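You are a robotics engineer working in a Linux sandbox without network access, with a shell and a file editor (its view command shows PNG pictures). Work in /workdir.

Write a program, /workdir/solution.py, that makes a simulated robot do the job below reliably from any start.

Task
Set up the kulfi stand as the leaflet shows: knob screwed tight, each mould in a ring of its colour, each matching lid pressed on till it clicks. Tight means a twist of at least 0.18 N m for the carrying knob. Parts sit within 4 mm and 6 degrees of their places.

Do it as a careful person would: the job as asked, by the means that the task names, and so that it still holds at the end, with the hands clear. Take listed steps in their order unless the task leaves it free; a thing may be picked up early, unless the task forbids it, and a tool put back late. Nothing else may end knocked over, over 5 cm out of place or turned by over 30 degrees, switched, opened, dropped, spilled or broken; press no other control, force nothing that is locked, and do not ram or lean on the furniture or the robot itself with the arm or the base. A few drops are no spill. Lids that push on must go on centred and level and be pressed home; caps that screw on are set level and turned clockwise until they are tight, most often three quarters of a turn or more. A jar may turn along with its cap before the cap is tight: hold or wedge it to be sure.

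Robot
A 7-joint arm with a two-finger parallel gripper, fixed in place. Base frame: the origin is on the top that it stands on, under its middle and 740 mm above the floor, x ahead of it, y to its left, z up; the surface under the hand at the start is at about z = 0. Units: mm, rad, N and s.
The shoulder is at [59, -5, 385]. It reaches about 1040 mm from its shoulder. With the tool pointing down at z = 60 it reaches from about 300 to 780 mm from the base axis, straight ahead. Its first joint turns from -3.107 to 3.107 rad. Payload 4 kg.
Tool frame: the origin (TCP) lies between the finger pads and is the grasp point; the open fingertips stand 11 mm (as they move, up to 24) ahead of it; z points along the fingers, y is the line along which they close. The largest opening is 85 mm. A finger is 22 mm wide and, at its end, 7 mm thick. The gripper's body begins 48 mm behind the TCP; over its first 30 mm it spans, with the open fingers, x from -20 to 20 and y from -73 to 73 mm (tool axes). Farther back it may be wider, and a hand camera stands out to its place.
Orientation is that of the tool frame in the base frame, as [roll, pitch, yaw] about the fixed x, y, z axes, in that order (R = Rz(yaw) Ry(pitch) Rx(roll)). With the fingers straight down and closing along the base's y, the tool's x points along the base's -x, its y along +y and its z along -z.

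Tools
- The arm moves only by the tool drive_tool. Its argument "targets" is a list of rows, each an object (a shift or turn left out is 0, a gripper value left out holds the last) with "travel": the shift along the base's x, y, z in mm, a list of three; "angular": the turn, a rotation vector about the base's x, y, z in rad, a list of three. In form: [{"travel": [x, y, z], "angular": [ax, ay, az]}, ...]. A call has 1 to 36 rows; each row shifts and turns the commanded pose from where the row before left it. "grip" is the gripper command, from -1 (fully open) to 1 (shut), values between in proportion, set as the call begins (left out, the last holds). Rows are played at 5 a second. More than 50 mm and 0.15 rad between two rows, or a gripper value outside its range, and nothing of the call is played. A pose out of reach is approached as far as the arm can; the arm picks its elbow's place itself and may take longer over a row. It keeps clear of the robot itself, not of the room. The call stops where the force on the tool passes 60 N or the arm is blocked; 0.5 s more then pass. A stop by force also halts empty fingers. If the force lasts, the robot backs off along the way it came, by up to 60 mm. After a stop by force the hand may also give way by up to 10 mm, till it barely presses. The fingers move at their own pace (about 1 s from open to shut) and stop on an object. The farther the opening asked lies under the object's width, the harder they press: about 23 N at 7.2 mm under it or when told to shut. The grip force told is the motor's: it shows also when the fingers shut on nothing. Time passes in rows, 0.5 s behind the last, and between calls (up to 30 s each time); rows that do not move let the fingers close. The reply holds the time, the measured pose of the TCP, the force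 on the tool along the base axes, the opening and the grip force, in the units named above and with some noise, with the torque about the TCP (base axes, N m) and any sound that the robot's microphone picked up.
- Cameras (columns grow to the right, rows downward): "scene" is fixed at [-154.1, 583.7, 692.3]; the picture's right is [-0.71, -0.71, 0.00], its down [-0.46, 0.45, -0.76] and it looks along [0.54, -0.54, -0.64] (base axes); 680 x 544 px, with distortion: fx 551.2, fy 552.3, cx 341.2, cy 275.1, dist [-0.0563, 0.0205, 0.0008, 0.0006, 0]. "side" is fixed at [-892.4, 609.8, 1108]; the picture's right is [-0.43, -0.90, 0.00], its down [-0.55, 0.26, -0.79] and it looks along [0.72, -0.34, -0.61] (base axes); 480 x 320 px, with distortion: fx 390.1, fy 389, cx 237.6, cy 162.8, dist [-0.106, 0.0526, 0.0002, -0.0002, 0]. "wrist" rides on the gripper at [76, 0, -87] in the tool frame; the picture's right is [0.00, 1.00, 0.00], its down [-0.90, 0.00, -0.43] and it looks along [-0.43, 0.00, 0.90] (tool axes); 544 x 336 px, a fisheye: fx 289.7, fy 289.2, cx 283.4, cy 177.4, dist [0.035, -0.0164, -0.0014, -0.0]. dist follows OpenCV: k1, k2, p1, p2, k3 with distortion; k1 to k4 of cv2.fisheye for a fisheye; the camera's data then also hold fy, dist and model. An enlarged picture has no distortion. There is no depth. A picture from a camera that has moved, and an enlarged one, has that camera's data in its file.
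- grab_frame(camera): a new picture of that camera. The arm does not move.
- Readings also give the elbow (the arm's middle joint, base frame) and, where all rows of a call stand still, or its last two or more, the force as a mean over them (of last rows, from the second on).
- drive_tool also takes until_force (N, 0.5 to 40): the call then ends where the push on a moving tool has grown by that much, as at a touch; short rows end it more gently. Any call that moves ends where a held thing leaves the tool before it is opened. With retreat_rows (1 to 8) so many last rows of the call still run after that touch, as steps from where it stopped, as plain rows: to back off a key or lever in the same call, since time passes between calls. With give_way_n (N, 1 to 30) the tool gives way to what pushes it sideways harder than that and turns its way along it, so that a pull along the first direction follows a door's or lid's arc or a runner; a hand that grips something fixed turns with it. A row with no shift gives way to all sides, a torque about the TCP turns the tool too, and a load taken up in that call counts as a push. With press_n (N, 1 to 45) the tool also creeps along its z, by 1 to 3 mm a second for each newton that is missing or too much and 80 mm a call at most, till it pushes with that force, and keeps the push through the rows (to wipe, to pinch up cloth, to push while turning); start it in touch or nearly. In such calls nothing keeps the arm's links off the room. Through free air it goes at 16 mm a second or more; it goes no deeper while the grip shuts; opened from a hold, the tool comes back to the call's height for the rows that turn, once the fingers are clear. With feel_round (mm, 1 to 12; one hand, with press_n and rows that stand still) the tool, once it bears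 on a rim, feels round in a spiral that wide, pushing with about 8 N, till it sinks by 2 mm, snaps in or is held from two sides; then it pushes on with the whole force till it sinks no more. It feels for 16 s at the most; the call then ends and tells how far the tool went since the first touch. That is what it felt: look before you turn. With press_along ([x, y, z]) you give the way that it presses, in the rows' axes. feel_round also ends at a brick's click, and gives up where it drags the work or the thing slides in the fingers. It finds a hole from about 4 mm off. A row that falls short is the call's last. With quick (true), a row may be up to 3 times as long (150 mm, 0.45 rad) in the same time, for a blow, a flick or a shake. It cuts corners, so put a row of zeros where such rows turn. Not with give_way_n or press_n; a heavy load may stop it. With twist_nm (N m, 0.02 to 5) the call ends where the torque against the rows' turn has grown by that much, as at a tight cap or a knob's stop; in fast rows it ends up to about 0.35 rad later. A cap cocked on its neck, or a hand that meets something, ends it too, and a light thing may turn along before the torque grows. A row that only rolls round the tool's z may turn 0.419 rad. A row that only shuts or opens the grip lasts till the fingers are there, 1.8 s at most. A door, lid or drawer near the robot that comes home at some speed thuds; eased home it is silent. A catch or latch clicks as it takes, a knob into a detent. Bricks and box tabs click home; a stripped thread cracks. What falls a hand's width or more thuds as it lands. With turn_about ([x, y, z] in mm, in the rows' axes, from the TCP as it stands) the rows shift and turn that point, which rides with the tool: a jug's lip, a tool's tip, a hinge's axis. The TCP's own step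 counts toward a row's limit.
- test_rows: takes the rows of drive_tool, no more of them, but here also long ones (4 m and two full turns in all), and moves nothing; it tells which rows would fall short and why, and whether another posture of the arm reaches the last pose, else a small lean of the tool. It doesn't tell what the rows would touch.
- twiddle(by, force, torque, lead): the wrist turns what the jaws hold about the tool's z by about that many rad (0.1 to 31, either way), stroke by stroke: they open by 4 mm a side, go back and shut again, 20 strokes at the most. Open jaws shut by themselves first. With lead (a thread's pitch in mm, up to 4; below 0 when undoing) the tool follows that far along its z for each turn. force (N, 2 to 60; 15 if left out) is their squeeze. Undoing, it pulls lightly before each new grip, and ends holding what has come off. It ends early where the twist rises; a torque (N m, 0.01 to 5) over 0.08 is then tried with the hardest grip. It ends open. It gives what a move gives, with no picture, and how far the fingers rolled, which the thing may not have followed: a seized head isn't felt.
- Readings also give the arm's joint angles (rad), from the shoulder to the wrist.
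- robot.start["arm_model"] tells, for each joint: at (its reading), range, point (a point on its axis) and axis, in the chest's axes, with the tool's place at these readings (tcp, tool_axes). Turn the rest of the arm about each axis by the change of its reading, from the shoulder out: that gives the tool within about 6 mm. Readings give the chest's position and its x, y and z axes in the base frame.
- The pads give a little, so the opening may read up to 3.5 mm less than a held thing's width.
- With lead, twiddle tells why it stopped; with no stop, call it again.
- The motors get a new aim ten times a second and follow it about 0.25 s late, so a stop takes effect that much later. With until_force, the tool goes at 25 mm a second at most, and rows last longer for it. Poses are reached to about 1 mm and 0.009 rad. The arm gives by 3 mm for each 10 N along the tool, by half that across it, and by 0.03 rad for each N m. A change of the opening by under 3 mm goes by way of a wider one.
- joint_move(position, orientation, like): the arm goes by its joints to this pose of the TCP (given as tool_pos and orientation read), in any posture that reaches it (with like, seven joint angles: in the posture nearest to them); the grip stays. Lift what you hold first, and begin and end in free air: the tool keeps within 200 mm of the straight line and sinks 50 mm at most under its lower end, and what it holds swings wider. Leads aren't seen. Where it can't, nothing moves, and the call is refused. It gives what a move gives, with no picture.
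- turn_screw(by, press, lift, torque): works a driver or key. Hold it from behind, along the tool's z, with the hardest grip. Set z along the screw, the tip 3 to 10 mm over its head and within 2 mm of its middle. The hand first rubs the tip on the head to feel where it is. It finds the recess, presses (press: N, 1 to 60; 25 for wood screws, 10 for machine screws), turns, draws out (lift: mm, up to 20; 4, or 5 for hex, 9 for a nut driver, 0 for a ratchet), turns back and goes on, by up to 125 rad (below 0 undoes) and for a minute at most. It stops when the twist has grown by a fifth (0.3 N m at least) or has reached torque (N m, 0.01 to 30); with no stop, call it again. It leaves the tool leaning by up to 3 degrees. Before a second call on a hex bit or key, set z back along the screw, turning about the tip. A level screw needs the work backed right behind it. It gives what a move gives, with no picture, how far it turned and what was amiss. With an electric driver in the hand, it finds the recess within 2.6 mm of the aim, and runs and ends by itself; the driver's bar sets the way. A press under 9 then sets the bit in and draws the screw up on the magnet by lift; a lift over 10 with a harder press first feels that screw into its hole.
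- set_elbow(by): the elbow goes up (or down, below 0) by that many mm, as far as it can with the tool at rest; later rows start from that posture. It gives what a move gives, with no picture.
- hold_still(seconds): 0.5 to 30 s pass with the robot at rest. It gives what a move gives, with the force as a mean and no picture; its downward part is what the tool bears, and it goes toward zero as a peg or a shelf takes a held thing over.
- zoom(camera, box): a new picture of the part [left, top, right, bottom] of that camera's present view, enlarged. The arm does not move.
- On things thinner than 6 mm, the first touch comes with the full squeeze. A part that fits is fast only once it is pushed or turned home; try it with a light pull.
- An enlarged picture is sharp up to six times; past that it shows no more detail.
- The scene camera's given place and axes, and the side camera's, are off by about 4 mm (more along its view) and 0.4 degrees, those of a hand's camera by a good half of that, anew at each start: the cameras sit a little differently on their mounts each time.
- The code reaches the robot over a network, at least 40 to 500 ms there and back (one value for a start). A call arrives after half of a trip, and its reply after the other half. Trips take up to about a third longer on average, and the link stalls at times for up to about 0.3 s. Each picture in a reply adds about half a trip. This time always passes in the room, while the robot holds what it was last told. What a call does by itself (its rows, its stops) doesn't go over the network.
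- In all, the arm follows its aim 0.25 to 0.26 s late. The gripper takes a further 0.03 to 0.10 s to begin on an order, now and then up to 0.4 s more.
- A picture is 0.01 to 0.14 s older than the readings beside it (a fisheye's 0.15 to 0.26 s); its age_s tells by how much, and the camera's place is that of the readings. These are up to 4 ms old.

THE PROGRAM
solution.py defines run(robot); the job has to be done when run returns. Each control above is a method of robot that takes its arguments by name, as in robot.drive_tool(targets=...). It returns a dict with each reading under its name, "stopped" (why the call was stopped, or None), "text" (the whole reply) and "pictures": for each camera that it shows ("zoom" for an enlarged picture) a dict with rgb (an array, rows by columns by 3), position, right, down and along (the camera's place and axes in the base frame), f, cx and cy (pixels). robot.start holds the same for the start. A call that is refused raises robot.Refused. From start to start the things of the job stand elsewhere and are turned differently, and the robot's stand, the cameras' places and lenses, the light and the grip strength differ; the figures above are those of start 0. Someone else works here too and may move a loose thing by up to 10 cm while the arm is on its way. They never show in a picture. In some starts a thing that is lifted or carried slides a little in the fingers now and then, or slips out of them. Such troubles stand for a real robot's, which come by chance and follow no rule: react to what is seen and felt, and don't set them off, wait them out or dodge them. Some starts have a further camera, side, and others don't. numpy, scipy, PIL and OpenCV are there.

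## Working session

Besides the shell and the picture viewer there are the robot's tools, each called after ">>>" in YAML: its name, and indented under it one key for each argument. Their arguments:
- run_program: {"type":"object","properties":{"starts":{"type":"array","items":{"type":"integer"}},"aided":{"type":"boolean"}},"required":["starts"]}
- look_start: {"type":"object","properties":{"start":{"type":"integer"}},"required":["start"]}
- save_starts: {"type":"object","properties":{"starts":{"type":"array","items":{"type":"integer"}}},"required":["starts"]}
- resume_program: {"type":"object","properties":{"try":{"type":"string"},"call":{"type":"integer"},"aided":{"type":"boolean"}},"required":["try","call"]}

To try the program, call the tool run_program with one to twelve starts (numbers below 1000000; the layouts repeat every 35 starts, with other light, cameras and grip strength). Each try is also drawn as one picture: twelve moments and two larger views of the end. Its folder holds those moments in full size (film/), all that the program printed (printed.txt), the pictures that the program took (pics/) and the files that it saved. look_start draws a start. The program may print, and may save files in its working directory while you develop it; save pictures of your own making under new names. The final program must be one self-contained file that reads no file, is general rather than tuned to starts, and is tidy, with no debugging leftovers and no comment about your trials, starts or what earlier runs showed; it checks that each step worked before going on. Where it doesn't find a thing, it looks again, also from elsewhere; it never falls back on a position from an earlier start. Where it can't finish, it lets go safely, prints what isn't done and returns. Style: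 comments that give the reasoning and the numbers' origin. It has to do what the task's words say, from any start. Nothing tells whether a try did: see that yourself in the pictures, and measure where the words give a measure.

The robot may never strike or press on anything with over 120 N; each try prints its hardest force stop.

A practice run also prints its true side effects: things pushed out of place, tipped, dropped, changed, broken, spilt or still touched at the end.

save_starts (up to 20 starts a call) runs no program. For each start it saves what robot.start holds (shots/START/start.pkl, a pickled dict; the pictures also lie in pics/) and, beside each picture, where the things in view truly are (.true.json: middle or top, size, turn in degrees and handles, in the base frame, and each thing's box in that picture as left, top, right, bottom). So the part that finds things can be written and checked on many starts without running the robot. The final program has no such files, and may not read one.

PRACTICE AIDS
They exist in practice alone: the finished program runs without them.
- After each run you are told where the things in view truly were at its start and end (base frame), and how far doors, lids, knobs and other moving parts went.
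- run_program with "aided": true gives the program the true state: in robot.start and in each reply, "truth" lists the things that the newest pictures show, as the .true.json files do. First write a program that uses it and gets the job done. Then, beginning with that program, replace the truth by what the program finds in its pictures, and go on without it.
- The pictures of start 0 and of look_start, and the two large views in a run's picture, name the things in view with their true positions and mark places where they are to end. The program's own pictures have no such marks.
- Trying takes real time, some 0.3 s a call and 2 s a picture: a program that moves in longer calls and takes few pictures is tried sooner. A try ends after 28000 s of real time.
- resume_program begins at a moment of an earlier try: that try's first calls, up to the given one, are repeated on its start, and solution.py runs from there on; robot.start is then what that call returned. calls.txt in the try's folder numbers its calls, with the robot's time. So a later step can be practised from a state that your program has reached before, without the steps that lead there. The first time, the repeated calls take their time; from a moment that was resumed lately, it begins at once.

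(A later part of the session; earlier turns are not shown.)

```bash
cd /workdir && ls -la src tmp && cat build.sh && rm -f src/p20_view.py && ./build.sh dev && wc -l src/*
```

```text
src:
total 88
drwxr-xr-x 2 agent agent  4096 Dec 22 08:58 .
drwxr-xr-x 9 agent agent  4096 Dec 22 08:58 ..
-rw-r--r-- 1 agent agent  1297 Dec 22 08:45 p00_head.py
-rw-r--r-- 1 agent agent  6435 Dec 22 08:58 p10_arm.py
-rw-r--r-- 1 agent agent  5675 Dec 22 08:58 p20_things.py
-rw-r--r-- 1 agent agent  7704 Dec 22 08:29 p20_view.py
-rw-r--r-- 1 agent agent  7820 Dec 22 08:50 p30_view.py
-rw-r--r-- 1 agent agent 10811 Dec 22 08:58 p40_find.py
-rw-r--r-- 1 agent agent  7580 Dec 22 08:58 p50_bench.py
-rw-r--r-- 1 agent agent 23992 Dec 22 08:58 p60_job.py

tmp:
total 11092
drwxr-xr-x 2 agent agent    4096 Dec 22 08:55 .
drwxr-xr-x 9 agent agent    4096 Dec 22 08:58 ..
-rw-r--r-- 1 agent agent 2092152 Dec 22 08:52 a.png
-rw-r--r-- 1 agent agent  903607 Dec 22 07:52 b.png
-rw-r--r-- 1 agent agent    3922 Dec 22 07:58 devlib.py
-rw-r--r-- 1 agent agent    1416 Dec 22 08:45 exp.py
-rw-r--r-- 1 agent agent    1874 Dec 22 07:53 geo.py
-rw-r--r-- 1 agent agent    1118 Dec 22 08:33 hand.py
-rwxr-xr-x 1 agent agent     153 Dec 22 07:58 lg.sh
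-rw-r--r-- 1 agent agent    1302 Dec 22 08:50 lib.py
-rw-r--r-- 1 agent agent 2649266 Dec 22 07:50 m0.png
-rw-r--r-- 1 agent agent 2846978 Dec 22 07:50 m1.png
-rw-r--r-- 1 agent agent 2717444 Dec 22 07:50 m2.png
-rw-r--r-- 1 agent agent    2047 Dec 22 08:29 meas.py
-rw-r--r-- 1 agent agent     786 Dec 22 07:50 mont.py
-rw-r--r-- 1 agent agent     176 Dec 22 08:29 mount14.npy
-rw-r--r-- 1 agent agent     785 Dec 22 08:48 rec.py
-rw-r--r-- 1 agent agent   51164 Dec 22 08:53 rows.pkl
-rw-r--r-- 1 agent agent     359 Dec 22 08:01 sh.py
-rw-r--r-- 1 agent agent    2503 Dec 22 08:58 spy.py
-rw-r--r-- 1 agent agent     454 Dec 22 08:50 t1.py
-rw-r--r-- 1 agent agent     527 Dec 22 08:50 t2.py
-rw-r--r-- 1 agent agent    1103 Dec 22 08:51 t3.py
-rw-r--r-- 1 agent agent    1087 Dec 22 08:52 t4.py
-rw-r--r-- 1 agent agent    2216 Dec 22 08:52 t5.py
-rw-r--r-- 1 agent agent    1587 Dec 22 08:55 t6.py
-rw-r--r-- 1 agent agent     930 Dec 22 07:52 tile.py
#!/bin/bash
# build.sh dev|final
cd /workdir
if [ "$1" = final ]; then cat src/p*.py | grep -v '  # dev$' > solution.py; else cat src/p*.py tmp/spy.py > solution.py; fi
python3 -m py_compile solution.py && wc -l solution.py
1293 solution.py
   49 src/p00_head.py
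  136 src/p10_arm.py
  122 src/p20_things.py
  146 src/p30_view.py
  199 src/p40_find.py
  140 src/p50_bench.py
  466 src/p60_job.py
 1258 total
```

```bash
cd /workdir && cat src/p00_head.py src/p10_arm.py src/p20_things.py
```

```text
"""Sets up the kulfi stand: spacer, ring rack, knob, six moulds, six lids, in the leaflet's order.

Everything is found with the hand's camera, by pulling edge models of the parts onto the pictures.
Each part is looked at just before it is gripped, again in the hand just before it is put in,
and once more when it has been let go. Units: mm, rad, N; base frame unless said otherwise.
"""
from dataclasses import dataclass, field, replace

import cv2
import numpy as np
from scipy.spatial.transform import Rotation

UP = np.array([0.0, 0.0, 1.0])
SIXTH = np.pi / 3


class Trouble(Exception):
    """A step did not work."""


def rot(vector):
    return cv2.Rodrigues(np.asarray(vector, float))[0]


def norm(vectors):
    return np.linalg.norm(vectors, axis=-1)


def unit(vectors):
    return vectors / (norm(vectors)[..., None] + 1e-12)


def level(bearing):
    """Level unit vectors with these bearings."""
    return np.stack([np.cos(bearing), np.sin(bearing), np.zeros_like(bearing, float)], -1)


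def bearing(vectors):
    return np.arctan2(vectors[..., 1], vectors[..., 0])


def wrap(angle, period=2 * np.pi):
    return (angle + period / 2) % period - period / 2


def raised(pose, by):
    """The pose or point, `by` mm higher."""
    return pose + by * np.eye(np.shape(pose)[-1])[2]


# ---------------------------------------------------------------- the arm
# A pose is [x, y, z, heading, tilt]: the TCP, the bearing of the hand's camera from it, and the
# turn about the fingers' closing line, which always stays level (above 0 the camera rises).

SHOULDER = np.array([60.0, 0.0, 385.0])            # on the first joint's axis
UPPER_ARM, FOREARM, WRIST = 421.0, 314.5, 309.5    # between the joints of the arm's model
CAMERA = np.array([76.0, 0.0, -87.0])              # in the tool frame, with right, down and along
CAMERA_AXES = np.array([[0, 1, 0], [-0.903, 0, -0.43], [-0.43, 0, 0.903]])
OPEN = 85.0


def tool_axes(poses):
    """The tool's x, y and z, as rows."""
    out, tilt = level(poses[..., 3]), poses[..., 4, None]
    return np.stack([out * np.cos(tilt) + UP * np.sin(tilt), np.cross(out, UP),
                     out * np.sin(tilt) - UP * np.cos(tilt)], -2)


def fingertip(opening):
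    """How far the fingertips stand ahead of the TCP: they swing on links of 57.5 mm."""
    return np.sqrt(57.5 ** 2 - (opening / 2 - 5.5) ** 2) - 33


def finger(opening):
    """Sections through a finger from tip to palm, each as its four corners in the tool frame.
    The tip is 22 by 7 mm; the rest was measured in pictures of the hand."""
    tip, y = fingertip(opening), opening / 2
    sections = [(tip, y, y + 7, 11), (tip - 6, y, y + 13, 11), (tip - 30, y, y + 18, 11),
                (tip - 42, y, y + 32, 20), (-65, 0, 62 + 0.16 * opening, 20), (-90, 0, 60, 20)]
    return np.array([[(-x, inner, z), (-x, outer, z), (x, outer, z), (x, inner, z)]
                     for z, inner, outer, x in sections])


def posture(poses):
    """The arm with its elbow up: elbow, wrist, and how far (rad) its joints are from their ends."""
    axes = tool_axes(poses)
    wrist = poses[..., :3] - WRIST * axes[..., 2, :]
    span, way = norm(wrist - SHOULDER), unit(wrist - SHOULDER)
    side = unit(np.cross(UP, way))
    bend = np.arccos(np.clip((span ** 2 - UPPER_ARM ** 2 - FOREARM ** 2) / (2 * UPPER_ARM * FOREARM), -1, 1))
    rise = np.arctan2(FOREARM * np.sin(bend), UPPER_ARM + FOREARM * np.cos(bend))[..., None]
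    elbow = SHOULDER + UPPER_ARM * (way * np.cos(rise) + np.cross(way, side) * np.sin(rise))
    spin = poses[..., 3] - bearing(wrist - SHOULDER)
    # The elbow ends at 2.53 and is slow when nearly straight; the last joint ends at 3.05, but
    # drifts by some tenths as the elbow swings.
    return elbow, wrist, np.min([4 * (2.52 - bend), bend - 0.4, 2.75 - np.abs(spin)], axis=0)


class Arm:
    """Moves start from the measured pose, so a call that ends early cannot mislead the next."""

    def __init__(self, robot):
        self.robot, self.state = robot, robot.start
        self.asked = OPEN    # the opening last asked for

    @property
    def tcp(self):
        return np.array(self.state["tool_pos"], float)

    @property
    def axes(self):
        return Rotation.from_euler("xyz", self.state["orientation"]).as_matrix().T

    @property
    def pose(self):
        _, y, z = self.axes
        heading = np.arctan2(y[0], -y[1])
        near = bearing(self.tcp - SHOULDER) + sum(self.state["joint angles"][4::2])
        return np.array([*self.tcp, near + wrap(heading - near), np.arctan2(z @ level(heading), -z[2])])

    def drive(self, rows, **options):
        """Plays rows of [shift, turn]. Returns why it stopped, or None."""
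        self.state = self.robot.drive_tool(
            targets=[{"travel": row[:3], "angular": row[3:]} for row in np.array(rows, float).tolist()],
            **options)
        if any(key.startswith("out of reach") for key in self.state):
            raise Trouble("a pose was out of reach")
        return self.state["stopped"]

    def rows(self, path):
        """Rows along straight legs; a leg begins and ends at half pace to keep its corners."""
        poses = [self.pose]
        for goal in path:
            start = poses[-1]
            change = goal - start
            count = max(norm(change[:3]) / 46, norm(change[3:]) / 0.135)    # a row: 50 mm, 0.15 rad
            pace = np.ones(1) if count < 0.5 else np.r_[0.5, np.ones(int(np.ceil(count - 1))), 0.5]
            poses += list(start + change * (np.cumsum(pace) / pace.sum())[:, None])
        poses = np.array(poses)
        axes = tool_axes(poses)
        axes[0] = self.axes
        turns = Rotation.from_matrix(axes[1:].transpose(0, 2, 1) @ axes[:-1]).as_rotvec()
        return np.hstack([np.diff(poses[:, :3], axis=0), turns])

    def follow(self, path, **options):
        """Goes through free air; any stop is trouble. It ends with two still rows, since a picture
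        is up to 0.26 s older than the camera's place that comes with it."""
        rows = np.vstack([self.rows(path), np.zeros((2, 6))])
        for part in np.array_split(rows, -(-len(rows) // 36)):
            if self.drive(part, **options):
                raise Trouble(self.state["stopped"])

    def shift(self, by, step=25, **options):
        count = max(1, int(np.ceil(norm(by) / step)))
        return self.drive([np.r_[by / count, 0, 0, 0]] * count, **options)

    def roll(self, by):
        """Turns the upright tool about its own axis, for which a row may be 0.419 rad."""
        count = int(abs(by) / 0.35) + 1
        if self.drive([np.r_[0, 0, 0, -self.axes[2] * by / count]] * count):
            raise Trouble(self.state["stopped"])

    def settle(self, pose, point=np.zeros(3), within=0.5):
        """Takes out the 1 to 3 mm that the joints' friction leaves, at a point in the tool frame."""
        goal = pose[:3] + point @ tool_axes(pose)
        for _ in range(5):
            error = goal - self.tcp - point @ self.axes
            if norm(error * [1, 1, 0.4]) < within:
                return
            if self.shift(0.7 * error):
                raise Trouble(self.state["stopped"])

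    def order(self, opening):
        """The option that sets the gripper to this opening."""
        self.asked = opening
        return {"grip": float(np.clip(1 - 2 * opening / OPEN, -1, 1))}

    def grip(self, opening):
        self.drive([np.zeros(6)], **self.order(opening))

    def raise_elbow(self):
        """The elbow swings aside as the hand turns; the checks for reach and room assume it up."""
        if self.state["elbow"][2] < posture(self.pose)[0][2] - 60 or abs(self.state["joint angles"][2]) > 1.1:
            self.state = self.robot.set_elbow(by=300)


# ---------------------------------------------------------------- the kit
# Sizes were measured in close pictures. A thing's own frame has its origin in the middle of its
# underside and z along its axis.

def circle(z, radius, middle=0.0):
    """Edge points about 3 mm apart, each with its tangent."""
    out = level(np.linspace(0, 2 * np.pi, int(np.clip(2 * radius, 24, 120)), endpoint=False))
    return np.stack([middle + radius * out + z * UP, np.cross(UP, out)], 1)


RINGS = 62 * level(SIXTH * np.arange(6))    # the rack's rings, and the stand's seats under them


def rings(z, *radii):
    return [circle(z, radius, middle) for middle in RINGS for radius in radii]


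COLOURS = ("pink", "yellow", "green")


@dataclass(frozen=True, eq=False)
class Kind:
    name: str
    count: int
    outline: tuple        # (z, radius) up the round body
    face: list            # the level edges that show from above, all at one height
    edges: list           # further edges
    radius: float         # of the room that it takes
    colours: tuple = ("",)
    grip_z: float = 0     # the height at which the pads hold it,
    width: float = 0      # its width there,
    depth: float = 0      # and how far the fingertips reach beyond
    seat: float = 0       # the height of its underside when it is put on the stand,
    entry: float = 0      # and where it can first touch on the way there

    @property
    def height(self):
        return self.outline[-1][0]


STAND = Kind("stand", 1, ((7, 6.5), (72, 6.5), (74, 4), (87, 3.5)),
             [circle(7, 84.5)], rings(11, 15.9) + [circle(87, 3.1)], 85)
SPACER = Kind("spacer", 1, ((0, 12), (36, 12)), [circle(36, 11.7), circle(36, 8)], [circle(0, 12)], 12,
              ("white",), grip_z=28, width=24, depth=10, seat=7, entry=87)
RACK = Kind("rack", 1, ((6, 13), (30, 13)), rings(6, 24.8, 19.2), [circle(30, 12.7)], 87,
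            grip_z=20, width=26, depth=9, seat=43, entry=87)
KNOB = Kind("knob", 1, ((0, 11), (14, 11), (22, 8), (34, 8), (41, 15), (53, 15), (57, 12)),
            [circle(53, 14.8)], [circle(57, 11.7), circle(41, 14.8), circle(0, 11)], 15,
            ("black",), grip_z=47, width=30, depth=10, seat=80, entry=87)
MOULD = Kind("mould", 6, ((0, 13), (80, 20)), [circle(80, 20), circle(80, 18.8)], [circle(0, 13)], 20,
             COLOURS, grip_z=77, width=40, depth=15, seat=7, entry=49)
LID = Kind("lid", 6, ((0, 23), (12, 23), (13, 22)), [circle(12.7, 22.4)], [circle(0, 23)], 23,
           COLOURS, grip_z=7, width=46, depth=4.3, seat=77, entry=87)
PARTS = (SPACER, RACK, KNOB, MOULD, LID)    # in the leaflet's order


@dataclass(eq=False)
class Thing:
    kind: Kind
    at: np.ndarray
    axes: np.ndarray = field(default_factory=lambda: np.eye(3))    # its x, y and z, as rows
    colour: str = ""

    def __str__(self):
        return f"{self.colour} {self.kind.name}".strip()

    def world(self, points):
        return self.at + points @ self.axes

    def own(self, points):
        return (points - self.at) @ self.axes.T

    @property
    def middle(self):
        return self.world(UP * self.kind.height / 2)

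    @property
    def turn(self):
        return bearing(self.axes[0])

    def moved(self, shift, turn=(0, 0, 0), about=None):
        """A copy, turned (by default about its origin) and shifted."""
        about, matrix = self.at if about is None else about, rot(turn).T
        return replace(self, at=about + shift + (self.at - about) @ matrix, axes=self.axes @ matrix)

    def edges(self, eye):
        """Edge points and tangents in its own frame: the circles, and the flanks as seen from `eye`."""
        eye, found = self.own(eye), self.kind.face + self.kind.edges
        for (z0, r0), (z1, r1) in zip(self.kind.outline, self.kind.outline[1:]):
            # A line of sight grazes a cone where its normal is square to that line.
            cosine = (r0 + (r1 - r0) * (eye[2] - z0) / (z1 - z0)) / (norm(eye[:2]) + 1e-6)
            if z1 - z0 > 10 and abs(cosine) < 0.95:
                for side in (-1, 1):
                    out = level(bearing(eye) + side * np.arccos(cosine))
                    low, high = r0 * out + z0 * UP, r1 * out + z1 * UP
                    points = np.linspace(low, high, int((z1 - z0) / 4) + 2)[1:-1]
                    found = found + [np.stack([points, 0 * points + unit(high - low)], 1)]
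        return np.concatenate(found).transpose(1, 0, 2)

    def hides(self, points, eye):
        """Which points lie behind its body, taken a little smaller so as not to hide its own edges."""
        z, radius = np.transpose(self.kind.outline)
        points, half = self.own(points), UP * self.kind.height / 2
        sight = unit(self.own(eye) - points)
        along = ((half - points) * sight).sum(1)[:, None] + np.linspace(-1, 1, 24) * np.hypot(half[2], radius.max())
        probes = points[:, None] + sight[:, None] * along[..., None]
        room = np.interp(probes[..., 2], np.clip(z, z[0] + 1, z[-1] - 1), radius - 0.7, 0, 0)
        return ((norm(probes[..., :2]) < room) & (along > 0)).any(1)

    def distance(self, points):
        """From its surface; a stand or a rack counts as a disc round its body."""
        points = self.own(points)
        z, r = points[..., 2], norm(points[..., :2])

        def cylinder(radius, height):
            side, end = r - radius, np.abs(z - height / 2) - height / 2
            return np.hypot(np.maximum(side, 0), np.maximum(end, 0)) + np.minimum(np.maximum(side, end), 0)

        body = cylinder(np.interp(z, *np.transpose(self.kind.outline)), self.kind.height)
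        return np.minimum(body, cylinder(self.kind.radius, 8)) if self.kind in (STAND, RACK) else body
```

```bash
cd /workdir && cat src/p30_view.py src/p40_find.py src/p50_bench.py
```

```text
# ---------------------------------------------------------------- pictures

EDGE = 0.008    # the least slope, in log colour per pixel, that stands out from the wood's grain


class View:
    """A picture with its camera model. `mount` corrects the camera's given place: a shift and a
    turn, both in the camera's own axes. `hand` is (TCP, tool axes, opening) for the hand's camera."""

    def __init__(self, picture, mount=np.zeros(6), hand=None):
        self.given = (np.array(picture["position"], float),
                      np.array([picture[k] for k in ("right", "down", "along")], float))
        self.f = np.array([picture["f"], picture.get("fy", picture["f"])])
        self.c = np.array([picture["cx"], picture["cy"]])
        self.model, self.dist, self.hand = picture.get("model"), picture.get("dist"), hand
        self.remount(mount)
        # Logarithms make an edge as strong in shade as in light; the offset tames dark grain.
        # Brightness counts half, since shadows and grain change little else.
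        log = cv2.GaussianBlur(np.log(picture["rgb"].astype(np.float32) + 14), (0, 0), 0.6)
        self.image = log - log.mean(-1, keepdims=True) / 2
        self.size = np.array(log.shape[1::-1])
        self.clear = np.ones(log.shape[:2], np.uint8)
        if hand:
            for side in (1, -1):
                sections = hand[0] + finger(hand[2]) * [1.1, side, 1] @ hand[1]
                for pair in zip(sections[:-1], sections[1:]):
                    hull = cv2.convexHull(self.project(np.concatenate(pair)).astype(np.int32))
                    cv2.fillConvexPoly(self.clear, hull, 0)
        self.clear = cv2.erode(self.clear, np.ones((7, 7), np.uint8), borderValue=0)

    def remount(self, mount):
        position, axes = self.given
        self.eye = position + mount[:3] @ axes
        self.axes = rot(mount[3:]).T @ axes

    def project(self, points):
        x, y, z = np.moveaxis((points - self.eye) @ self.axes.T, -1, 0)
        if self.model == "fisheye":
            r = np.hypot(x, y) + 1e-9
            angle = np.minimum(np.arctan2(r, z), 1.5)
            gain = angle * np.polyval([*self.dist[::-1], 1], angle ** 2) / r
        else:
            gain = 1 / np.maximum(z, 1e-3)    # an enlarged picture has no distortion
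        return np.clip(np.stack([x * gain, y * gain], -1) * self.f + self.c, -1e4, 1e4)

    def sample(self, pixels, image=None):
        grid = pixels.astype(np.float32)
        out = cv2.remap(self.image if image is None else image, grid if grid.ndim == 3 else grid[None],
                        None, cv2.INTER_LINEAR)
        return out if grid.ndim == 3 else out[0]

    def sees(self, points, things=()):
        """Which points are in the picture, and behind neither the fingers nor these things."""
        seen = self.sample(self.project(points), self.clear) > 0
        for thing in things:
            aside = norm(np.cross(unit(points - self.eye), thing.middle - self.eye))
            near = seen & (aside < 50)
            if near.any():
                seen[near] = ~thing.hides(points[near], self.eye)
        return seen

    def match(self, points, tangents, reach):
        """Looks for an edge up to `reach` mm across each model point. Returns the pixels found,
        the normals, the edges' slopes and the pixels per mm."""
        pixels = self.project(points)
        along = unit(self.project(points + 0.2 * tangents) - pixels)
        normal = np.stack([-along[:, 1], along[:, 0]], -1)
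        scale = self.f[0] / norm(points - self.eye)
        span = np.maximum(reach * scale, 1.5)
        n = int(np.clip(np.ceil(span.max() * 1.5), 4, 40))
        steps = np.linspace(-1, 1, 2 * n + 1)
        line = pixels[:, None] + normal[:, None] * (span[:, None] * steps)[..., None]
        # Colour difference across the edge, averaged over three places along it.
        slope = sum(self.sample(line + (0.75 * normal + s * along)[:, None])
                    - self.sample(line + (s * along - 0.75 * normal)[:, None]) for s in (-1.2, 0, 1.2))
        slope = np.sqrt((slope ** 2).mean(-1)) / 4.5
        peak = np.zeros_like(slope)
        peak[:, 1:-1] = (slope[:, 1:-1] >= slope[:, :-2]) & (slope[:, 1:-1] > slope[:, 2:])
        # The square root and the bell let a near, weaker edge win over a far, stronger one.
        best = np.clip((peak * np.sqrt(slope) * np.exp(-steps ** 2)).argmax(1), 1, 2 * n - 1)
        row = np.arange(len(points))
        a, b, c = (slope[row, best + k] for k in (-1, 0, 1))
        between = np.clip((a - c) / np.minimum(2 * (a - 2 * b + c), -1e-9), -0.5, 0.5)
        found = pixels + normal * (span * (best + between - n) / n)[:, None]
        return found, normal, b * peak[row, best], scale


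def fit(views, build, prior, reaches, others=(), remount=False):
    """Pulls the edges of the things `build(values)` onto the pictures' edges, from values of 0.

    `prior` is how large each value is expected to be, `reaches` how far (mm) to look for edges in
    each round; `others` may hide edges. With `remount` the last six values are the camera's mount.
    Returns the values and the share of the edge points in sight that lie on an edge."""
    prior = np.array(prior, float)
    values, share = np.zeros(len(prior)), 0.0

    def misfits(values, matches):
        things, out = build(values), []
        for view, points, keep, found, normal, scale in matches:
            if remount:
                view.remount(values[-6:])
            points = np.concatenate([thing.world(own) for thing, own in zip(things, points)])[keep]
            out.append(((view.project(points) - found) * normal).sum(1) / scale)
        return np.concatenate(out)

    for reach in reaches:
        things, matches, slopes = build(values), [], []
        for view in views:
            if remount:
                view.remount(values[-6:])
            own, tangents = zip(*(thing.edges(view.eye) for thing in things))
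            points = np.concatenate([thing.world(p) for thing, p in zip(things, own)])
            tangents = np.concatenate([t @ thing.axes for thing, t in zip(things, tangents)])
            keep = view.sees(points, [*things, *others])
            if keep.sum() >= 12:
                found, normal, slope, scale = view.match(points[keep], tangents[keep], reach)
                matches.append((view, own, keep, found, normal, scale))
                slopes.append(slope)
        if not matches:
            return values, 0.0
        slope = np.concatenate(slopes)
        # An edge is placed to about half a pixel, and the models hold to about a quarter mm.
        noise = np.hypot(0.5 / np.concatenate([match[-1] for match in matches]), 0.25)
        misfit = misfits(values, matches)
        jacobian = np.stack([(misfits(values + 1e-3 * step, matches) - misfit) / 1e-3
                             for step in np.diag(prior)], 1)
        move = np.zeros(len(values))
        for _ in range(4):
            left = (misfit + jacobian @ move) / np.hypot(noise, 0.3 * reach)
            weight = np.clip(slope / EDGE - 0.5, 0, 1) / (1 + left ** 2) ** 2
            weighted = jacobian.T * (weight / noise ** 2 / 4)    # neighbours share their errors
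            move = -np.linalg.solve(weighted @ jacobian + np.eye(len(values)),
                                    weighted @ misfit + values / prior)
        values = values + move * prior
        share = np.mean((slope > EDGE) & (np.abs(misfit + jacobian @ move) < 1.5 * noise))
    return values, share


def fit_standing(views, thing, reaches, others=()):
    """Fits where a thing stands and how it is turned."""
    def build(v):
        return [thing.moved([v[0], v[1], 0], v[2] * UP)]
    values, share = fit(views, build, [2 * reaches[0], 2 * reaches[0], 0.1], reaches, others)
    return build(values)[0], share


# ---------------------------------------------------------------- finding things

class Plan:
    """The pictures, thrown onto level planes over a rectangle of the table. What lies in a plane
    keeps its true shape there and falls on the same spot from every picture."""

    def __init__(self, views, low, high, step):
        self.views, self.low, self.step = views, np.array(low, float), step
        x, y = np.meshgrid(*(np.arange(a, b, step) for a, b in zip(low, high)))
        self.points = np.stack([x, y, 0 * x], -1)

    def layers(self, z):
        """For each picture, its colours in the plane and how much they count."""
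        points = raised(self.points, z)
        for view in self.views:
            pixels = view.project(points)
            seen = cv2.erode(view.sample(pixels, view.clear), np.ones((3, 3), np.uint8))
            yield view.sample(pixels), seen * ((view.eye[2] - z) / norm(points - view.eye)) ** 3

    def edges(self, z, faint=0.02):
        """Edge directions as complex numbers (doubled angle, length up to 1), and where they are known.
        A slope of 0.02 per mm is above the grain and below the weakest edge of a part."""
        total, weights = 0, 1e-3
        for image, weight in self.layers(z):
            dx, dy = (cv2.Sobel(image, -1, *order) / (8 * self.step) for order in ((1, 0), (0, 1)))
            total += weight * ((dx + 1j * dy) ** 2).sum(-1) / ((dx ** 2 + dy ** 2).sum(-1) + faint ** 2)
            weights += weight
        return total / weights, weights > 0.02

    def peaks(self, score, least, apart):
        size = int(2 * apart / self.step) + 1
        found = np.argwhere((score > least) & (score == cv2.dilate(score, np.ones((size, size), np.uint8))))
        return sorted(map(tuple, found), key=lambda cell: -score[cell])

    def candidates(self, kind):
        """Where the edges that this kind shows from above are matched, best first."""
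        points, tangents = np.concatenate(kind.face).transpose(1, 0, 2)
        edges, known = self.edges(points[0, 2])
        turns = np.arange(0, SIXTH, 0.08) if kind is RACK else [0.0]
        half, scores = int(kind.radius / self.step) + 2, []
        for turn in turns:
            cells = np.round((points @ rot(turn * UP).T)[:, 1::-1] / self.step).astype(int) + half
            kernel = np.zeros((2 * half + 1,) * 2, complex)
            np.add.at(kernel, tuple(cells.T), -np.exp(2j * (bearing(tangents) + turn)) / len(points))
            match = sum(cv2.filter2D(part(edges), -1, part(kernel)) for part in (np.real, np.imag))
            scores.append(match / np.maximum(cv2.filter2D(known * 1.0, -1, np.abs(kernel)), 0.7))
        score, best = np.max(scores, 0), np.argmax(scores, 0)
        return [(score[cell], Thing(kind, self.points[cell], rot(turns[best[cell]] * UP).T))
                for cell in self.peaks(score, 0.25, min(kind.radius, 30))]

    def cells(self, points):
        return tuple(np.clip(np.round((points[..., k] - self.low[k]) / self.step).astype(int),
                             0, self.points.shape[1 - k] - 1) for k in (1, 0))

    def paper(self, z):
        """From 0 to 1: how much bluer than the wood and the walls. Unseen spots get 0.3."""
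        total, weights = 0.003, 0.01
        for image, weight in self.layers(z):
            blue = image[..., 2] - image[..., 0]
            if (weight > 0.05).any():
                total += weight * np.clip((blue - np.quantile(blue[weight > 0.05], 0.3)) / 0.3, 0, 1)
                weights += weight
        return total / weights


def tint(views, thing, points, others):
    """Brightness, red over green and blue over green at these points of a thing (in logs), against
    the wood round it, which takes out the light and the camera's cast."""
    wood = thing.at * [1, 1, 0] + np.concatenate([circle(0, thing.kind.radius + d)[:, 0] for d in (20, 35)])
    found = []
    for view in views:
        own, round_it = view.sees(points, others), view.sees(wood, [thing, *others])
        if own.mean() > 0.3 and round_it.sum() > 10:
            found.append(np.median(view.sample(view.project(points[own])), 0)
                         - np.median(view.sample(view.project(wood[round_it])), 0))
    red, green, blue = np.median(found, 0) if found else np.zeros(3)
    return (red + green + blue) * 2 / 3, red - green, blue - green


def colour_name(bright, red, blue):
    """The bounds lie midway between the wood and the palest that each colour looks."""
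    if red < -0.25:
        return "green"
    if blue < -0.15:
        return "yellow"
    if blue > 0.17 and red > 0.04:
        return "pink"
    if blue > 0.07 and red < 0.04:
        return "black" if bright < -0.25 else "white"
    return ""


def recognise(views, thing, others):
    """The thing as fitted to the nearest pictures, if its edges and colour bear it out."""
    kind, top = thing.kind, thing.world(thing.kind.face[0][:, 0])
    views = sorted((view for view in views if view.sees(top, others).mean() > 0.5),
                   key=lambda view: norm(view.eye - thing.at))[:3]
    thing, share = fit_standing(views, thing, (4, 2.5, 1.5, 1.2), others)
    if share < 0.3:
        return None
    if kind is RACK:
        return thing if len(set(ring_colours(views, thing, others)) & set(COLOURS)) == 3 else None
    # The top's colour is read inside its rim; there a mould is dark, and a lid is not.
    patch = circle(kind.height, 10 if kind is SPACER else 0.55 * kind.radius)[:, 0]
    bright, *hue = tint(views, thing, thing.world(patch), others)
    thing.colour = colour_name(bright, *hue)
    log('     recognise', thing, thing.at, '%.2f' % share, np.r_[bright, hue], len(views))  # dev
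    return thing if thing.colour in kind.colours and (kind is not MOULD or bright < -0.4) else None


def ring_colours(views, rack, others):
    return [colour_name(*tint(views, rack, rack.world(circle(6, 22, middle)[:, 0]), others)) for middle in RINGS]


def find_parts(plan, kinds, present):
    """The parts that stand upright in a plan, apart from the things `present`, clearest first."""
    candidates = [(score + (kind is RACK), thing) for kind in kinds
                  for score, thing in plan.candidates(kind)[:kind.count + 8]]
    found = []
    for score, thing in sorted(candidates, key=lambda candidate: -candidate[0]):
        others = present + found
        if score > 0.42 and all(other.distance(thing.at + 4 * UP) > 0.6 * min(thing.kind.radius, 25) for other in others):
            found += filter(None, [recognise(plan.views, thing, others)])
    return found


class Leaflet:
    """An A3 card that leans back by 30 degrees, with a prop reaching 200 mm behind its foot."""
    HALF, HEIGHT, LEAN, PROP = 210, 258, np.tan(np.radians(30)), 205

    def __init__(self, plan):
        """Every spot on the border of a papery patch is tried as the middle of the foot."""
        heights = (0, 60, 120, 180)
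        paper = [plan.paper(z) for z in heights]
        slope = np.stack(np.gradient(cv2.GaussianBlur(paper[0], (0, 0), 10 / plan.step))[::-1], -1)
        border = norm(slope) / plan.step > 0.008
        feet = plan.points[border][:, None, None]
        backs = bearing(slope[border])[:, None, None] + np.radians(np.arange(-9, 9.1, 1.5))[:, None]
        inner, ends = np.linspace(-1, 1, 9) * (self.HALF - 8), np.array([-1, 1]) * (self.HALF + 8)

        def mean(layer, across, back):
            points = feet + level(backs + np.pi / 2) * across[:, None] + level(backs) * back
            return layer[plan.cells(points)].mean(-1)

        score = mean(paper[0], inner, 5) - mean(paper[0], inner, -7)
        for z, layer in zip(heights, paper):
            score += (mean(layer, inner, z * self.LEAN + 5) - mean(layer, ends, z * self.LEAN + 5)) / 2
        best = np.unravel_index(score.argmax(), score.shape)
        self.score, self.at, self.axes = score[best], feet[best[0], 0, 0], rot(backs[best][0] * UP).T

    def corners(self):
        return self.at + np.array([(back, side * self.HALF, z) for side in (-1, 1)
                                   for back, z in ((0, 0), (self.HEIGHT * self.LEAN, self.HEIGHT),
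                                                   (self.PROP, 0))]) @ self.axes

    def distance(self, points):
        back, across, z = np.moveaxis((points - self.at) @ self.axes.T, -1, 0)
        front = (z * self.LEAN - back) / np.hypot(1, self.LEAN)
        return np.max([front, back - self.PROP, np.abs(across) - self.HALF, z - self.HEIGHT], 0)

    def mask(self, view):
        """Blanks it out of a picture, for its drawings look like parts."""
        corners = self.corners()
        points = np.linspace(corners[:, None], corners[None], 12).reshape(-1, 3)
        points = points[(points - view.eye) @ view.axes[2] > 10]
        if len(points):
            cv2.fillConvexPoly(view.clear, cv2.convexHull(view.project(points).astype(np.int32)), 0)


def find_walls(plan, leaflet, things):
    """Walls have the table's colour, but a dark band shows where they meet it. They run about
    square to the leaflet, beyond it and all the things. Returns rows of (normal, distance)."""
    total, weights, disc = 0, 1e-3, np.ones((int(40 / plan.step) | 1,) * 2, np.uint8)
    wooden = cv2.dilate(plan.paper(0), disc) < 0.5
    for image, weight in plan.layers(0):
        weight = weight * cv2.erode((weight > 0).astype(np.uint8), disc) * wooden
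        # The band is a fifth darker than what is beside it; the grain is much fainter.
        total += weight * np.clip(cv2.morphologyEx(image.mean(-1), cv2.MORPH_BLACKHAT, disc) / 0.08, 0, 1)
        weights += weight
    points, dark = plan.points[weights > 0.02], (total / weights)[weights > 0.02]
    inside = np.array([*leaflet.corners()[[0, 1, 3, 4]], *(thing.at for thing in things)])
    sizes = np.array([0] * 4 + [thing.kind.radius for thing in things])

    def band(angle):
        """How dark the darkest line with this normal is, and where it begins."""
        normal, along = level(angle), level(angle + np.pi / 2)
        beside = np.abs(points @ along - inside.mean(0) @ along) < 550
        bins = np.maximum(points[beside] @ normal / plan.step, 0).astype(int)
        share = np.bincount(bins, dark[beside], 999) / (np.bincount(bins, None, 999) + 60 / plan.step)
        least = (inside @ normal + sizes).max() + 5
        share[:int(least / plan.step)] = 0
        # Where no band shows, the hand still stays near the things.
        return share.max(), np.argmax(share > 0.75 * share.max()) * plan.step if share.max() > 0.35 else least + 120

    sides = bearing(leaflet.axes[0]) + np.pi / 2 * np.arange(-1, 2)
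    askew = max(np.radians(np.arange(-12, 12.1, 0.5)), key=lambda a: sum(band(side + a)[0] ** 4 for side in sides))
    return [(level(side + askew), band(side + askew)[1]) for side in sides]


# ---------------------------------------------------------------- the bench, and ways through it

def block(*ranges):
    return np.stack(np.meshgrid(*(np.linspace(low, high, 3) for low, high in ranges)), -1).reshape(-1, 3)


# The hand behind its fingers, in the tool frame, as measured in the scene camera's pictures:
# palm, body and wrist, the plug at the back, the camera, and the housing above the camera.
BODY = np.concatenate([block((-20, 20), (-38, 38), (-85, -48)),
                       *(circle(z, 40 if z > -200 else 48)[::6, 0] for z in range(-85, -341, -30)),
                       block((-56, -35), (-18, 18), (-115, -75)), block((62, 99), (-18, 18), (-114, -77)),
                       block((35, 79), (-46, 46), (-170, -120))])
HEADINGS = np.radians(np.arange(-150, 151, 7.5))    # tried from the bearing of the arm
TILTS = (0, 0.12, -0.12, 0.24, -0.24, 0.36, -0.36, 0.48, -0.48, 0.6, -0.6, 0.72)


def hand_points(opening, held=None):
    """Points on the surface of the hand and of what it holds, in the tool frame."""
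    corners = finger(opening)
    loops = np.concatenate([corners, (corners + np.roll(corners, 1, 1)) / 2], 1)
    points = np.linspace(loops[:-1], loops[1:], 3, endpoint=False).reshape(-1, 3)
    load = [held.world(held.edges(CAMERA)[0][::3])] if held else []
    return np.concatenate([points, points * [1, -1, 1], BODY, *load])


def robot_distance(points):
    """From the robot's own base plate, foot, column and mast, as measured in the pictures."""
    plate = norm(np.maximum(np.abs(points - [10, 32, 68]) - [110, 183, 13], 0))
    posts = [np.maximum(norm(points[..., :2] - middle) - radius, points[..., 2] - top)
             for middle, radius, top in (((0, 0), 135, 55), ((60, 0), 60, 450), ((-40, 160), 40, 900))]
    return np.min([plate, *posts], 0)


def in_hand(thing, tcp, axes):
    """A thing in the frame of the tool that shuts on it, which centres it between the fingers."""
    thing = replace(thing, at=(thing.at - tcp) @ axes.T, axes=thing.axes @ axes.T)
    return thing.moved(-thing.world(UP * thing.kind.grip_z) * [0, 1, 0])


def with_tilt(headings, tilt):
    return np.stack([0 * headings] * 3 + [headings, 0 * headings + tilt], -1)


def grips(thing, tilt):
    """Poses that hold a thing with this tilt, on all headings that close square to its axis."""
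    kind, ahead = thing.kind, bearing(thing.at - SHOULDER)
    headings = HEADINGS if abs(thing.axes[2, 2]) > 0.95 else wrap(bearing(thing.axes[2]) - ahead + np.array([0, np.pi]))
    poses = with_tilt(ahead + headings, tilt)
    tip = thing.world(UP * kind.grip_z) + kind.depth * tool_axes(poses)[:, 2]
    # The fingertips' lower corners stay 2.5 mm over the table, or over the rack's spokes.
    tip[:, 2] = np.maximum(tip[:, 2], (9 if kind is RACK else 2.5) + 11 * abs(np.sin(tilt)))
    poses[:, :3] = tip - fingertip(kind.width) * tool_axes(poses)[:, 2]
    return poses


def placings(held, goal, headings=None):
    """Poses that bring the held thing, upright, to the goal; the rack fits at every sixth of a turn."""
    axis, ahead = held.axes[2], bearing(goal.at - SHOULDER)
    tilt = np.arctan2(axis[0], -axis[2])
    headings = ahead + HEADINGS if headings is None else np.array(headings)
    if held.kind is RACK:
        turned = bearing(held.axes[0] @ tool_axes(np.array([0, 0, 0, 0, tilt])))
        headings = np.unique((headings + wrap(goal.turn - turned - headings, SIXTH)).round(5))
    poses = with_tilt(headings, tilt)
    poses[:, :3] = goal.at - held.at @ tool_axes(poses)
    return poses


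class Bench:
    """What is known of the table: the room, the stand with the parts fitted to it, the loose parts."""

    def __init__(self, leaflet, stand):
        self.leaflet, self.walls = leaflet, []
        self.built, self.loose = [stand], []
        self.failed = []    # poses from which a step went wrong
        self.random = np.random.default_rng(0)

    @property
    def stand(self):
        return self.built[0]

    def things(self, without=None):
        return [thing for thing in self.built + self.loose if thing is not without]

    def room_distance(self, points):
        """From the leaflet and the walls, less the 5 mm by which their places may be off."""
        return np.min([self.leaflet.distance(points), *(far - points @ normal for normal, far in self.walls)], 0) - 5

    def clearance(self, poses, points, without=None):
        """For each pose, the least gap round these tool points and the forearm."""
        world = poses[:, None, :3] + points @ tool_axes(poses)
        gaps = np.minimum(self.room_distance(world), robot_distance(world) - 5)
        gaps = np.minimum(gaps, np.where(world[..., 2] < 1.5, 0, np.inf))
        for thing in self.things(without):
            near = (np.abs(world - thing.middle) < max(thing.kind.radius, thing.kind.height / 2) + 30).all(-1)
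            gaps[near] = np.minimum(gaps[near], thing.distance(world[near]))
        forearm = np.linspace(*posture(poses)[:2], 6, axis=1)
        return np.minimum(gaps.min(1), self.room_distance(forearm).min(1) - 50)

    def best(self, poses, opening, heading, without=None):
        """The best of these poses to come down to from above, with its merit (-inf if none will do):
        room round the hand counts most, then room in the joints, then little tilt and little turning."""
        slack = np.minimum(posture(poses)[2], posture(raised(poses, 100))[2])
        poses, slack = poses[slack > 0], slack[slack > 0]
        if not len(poses):
            return -np.inf, None
        gap = np.min([self.clearance(raised(poses, z), hand_points(opening), without) for z in (0, 25, 70)], 0)
        merit = np.where(gap > 1, 8 * np.log(np.clip(gap, 1, 16)), -np.inf) + 15 * np.minimum(slack, 0.35) \
            - 10 * np.abs(poses[:, 4]) - 0.7 * np.abs(poses[:, 3] - heading)
        for pose in self.failed:
            merit -= 12 * np.exp(-norm((poses - pose) / [60, 60, 60, 0.5, 0.2]) ** 2)
        return merit.max(), poses[merit.argmax()]

    def is_clear(self, path, points):
        """Whether the legs are in reach and keep 14 mm of room, or as much as their ends have."""
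        poses = np.concatenate([np.linspace(a, b, int(norm((b - a) * [1, 1, 1, 110, 250]) / 18) + 2)
                                for a, b in zip(path, path[1:])])
        slack = posture(poses)[2]
        if slack.min() < min(0, slack[0]):
            return False
        gaps = self.clearance(poses, points)
        away = norm((poses[:, None] - poses[[0, -1]]) * [1, 1, 0.1, 110, 250])
        return (gaps >= np.minimum((gaps[[0, -1]] - 1.5 + away / 6).min(1), 14)).all()

    def route(self, start, goal, points):
        """The shortest clear way: straight, or up, across by way of a point drawn at random, and down."""
        paths = [[start, goal]]
        for k in range(300):
            height = max(start[2], goal[2]) + min(k // 3 * 12, self.random.uniform(0, 220))
            ends = [raised(pose, height - pose[2]) for pose in (start, goal)]
            via = ends[0] + (ends[1] - ends[0]) * np.repeat(self.random.uniform([0.2, 0], [0.8, 1]), [3, 2])
            via[:2] += self.random.normal(0, 80, 2)
            paths.append([start, ends[0], *([via] if k % 3 else []), ends[1], goal])
        paths.sort(key=lambda path: norm(np.diff(path, axis=0) * [1, 1, 1, 200, 200]).sum() + 30 * len(path))
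        for path in paths:
            if self.is_clear(path, points):
                return [pose for before, pose in zip(path, path[1:]) if norm(pose - before) > 1e-6]
        raise Trouble("there is no clear way")
```

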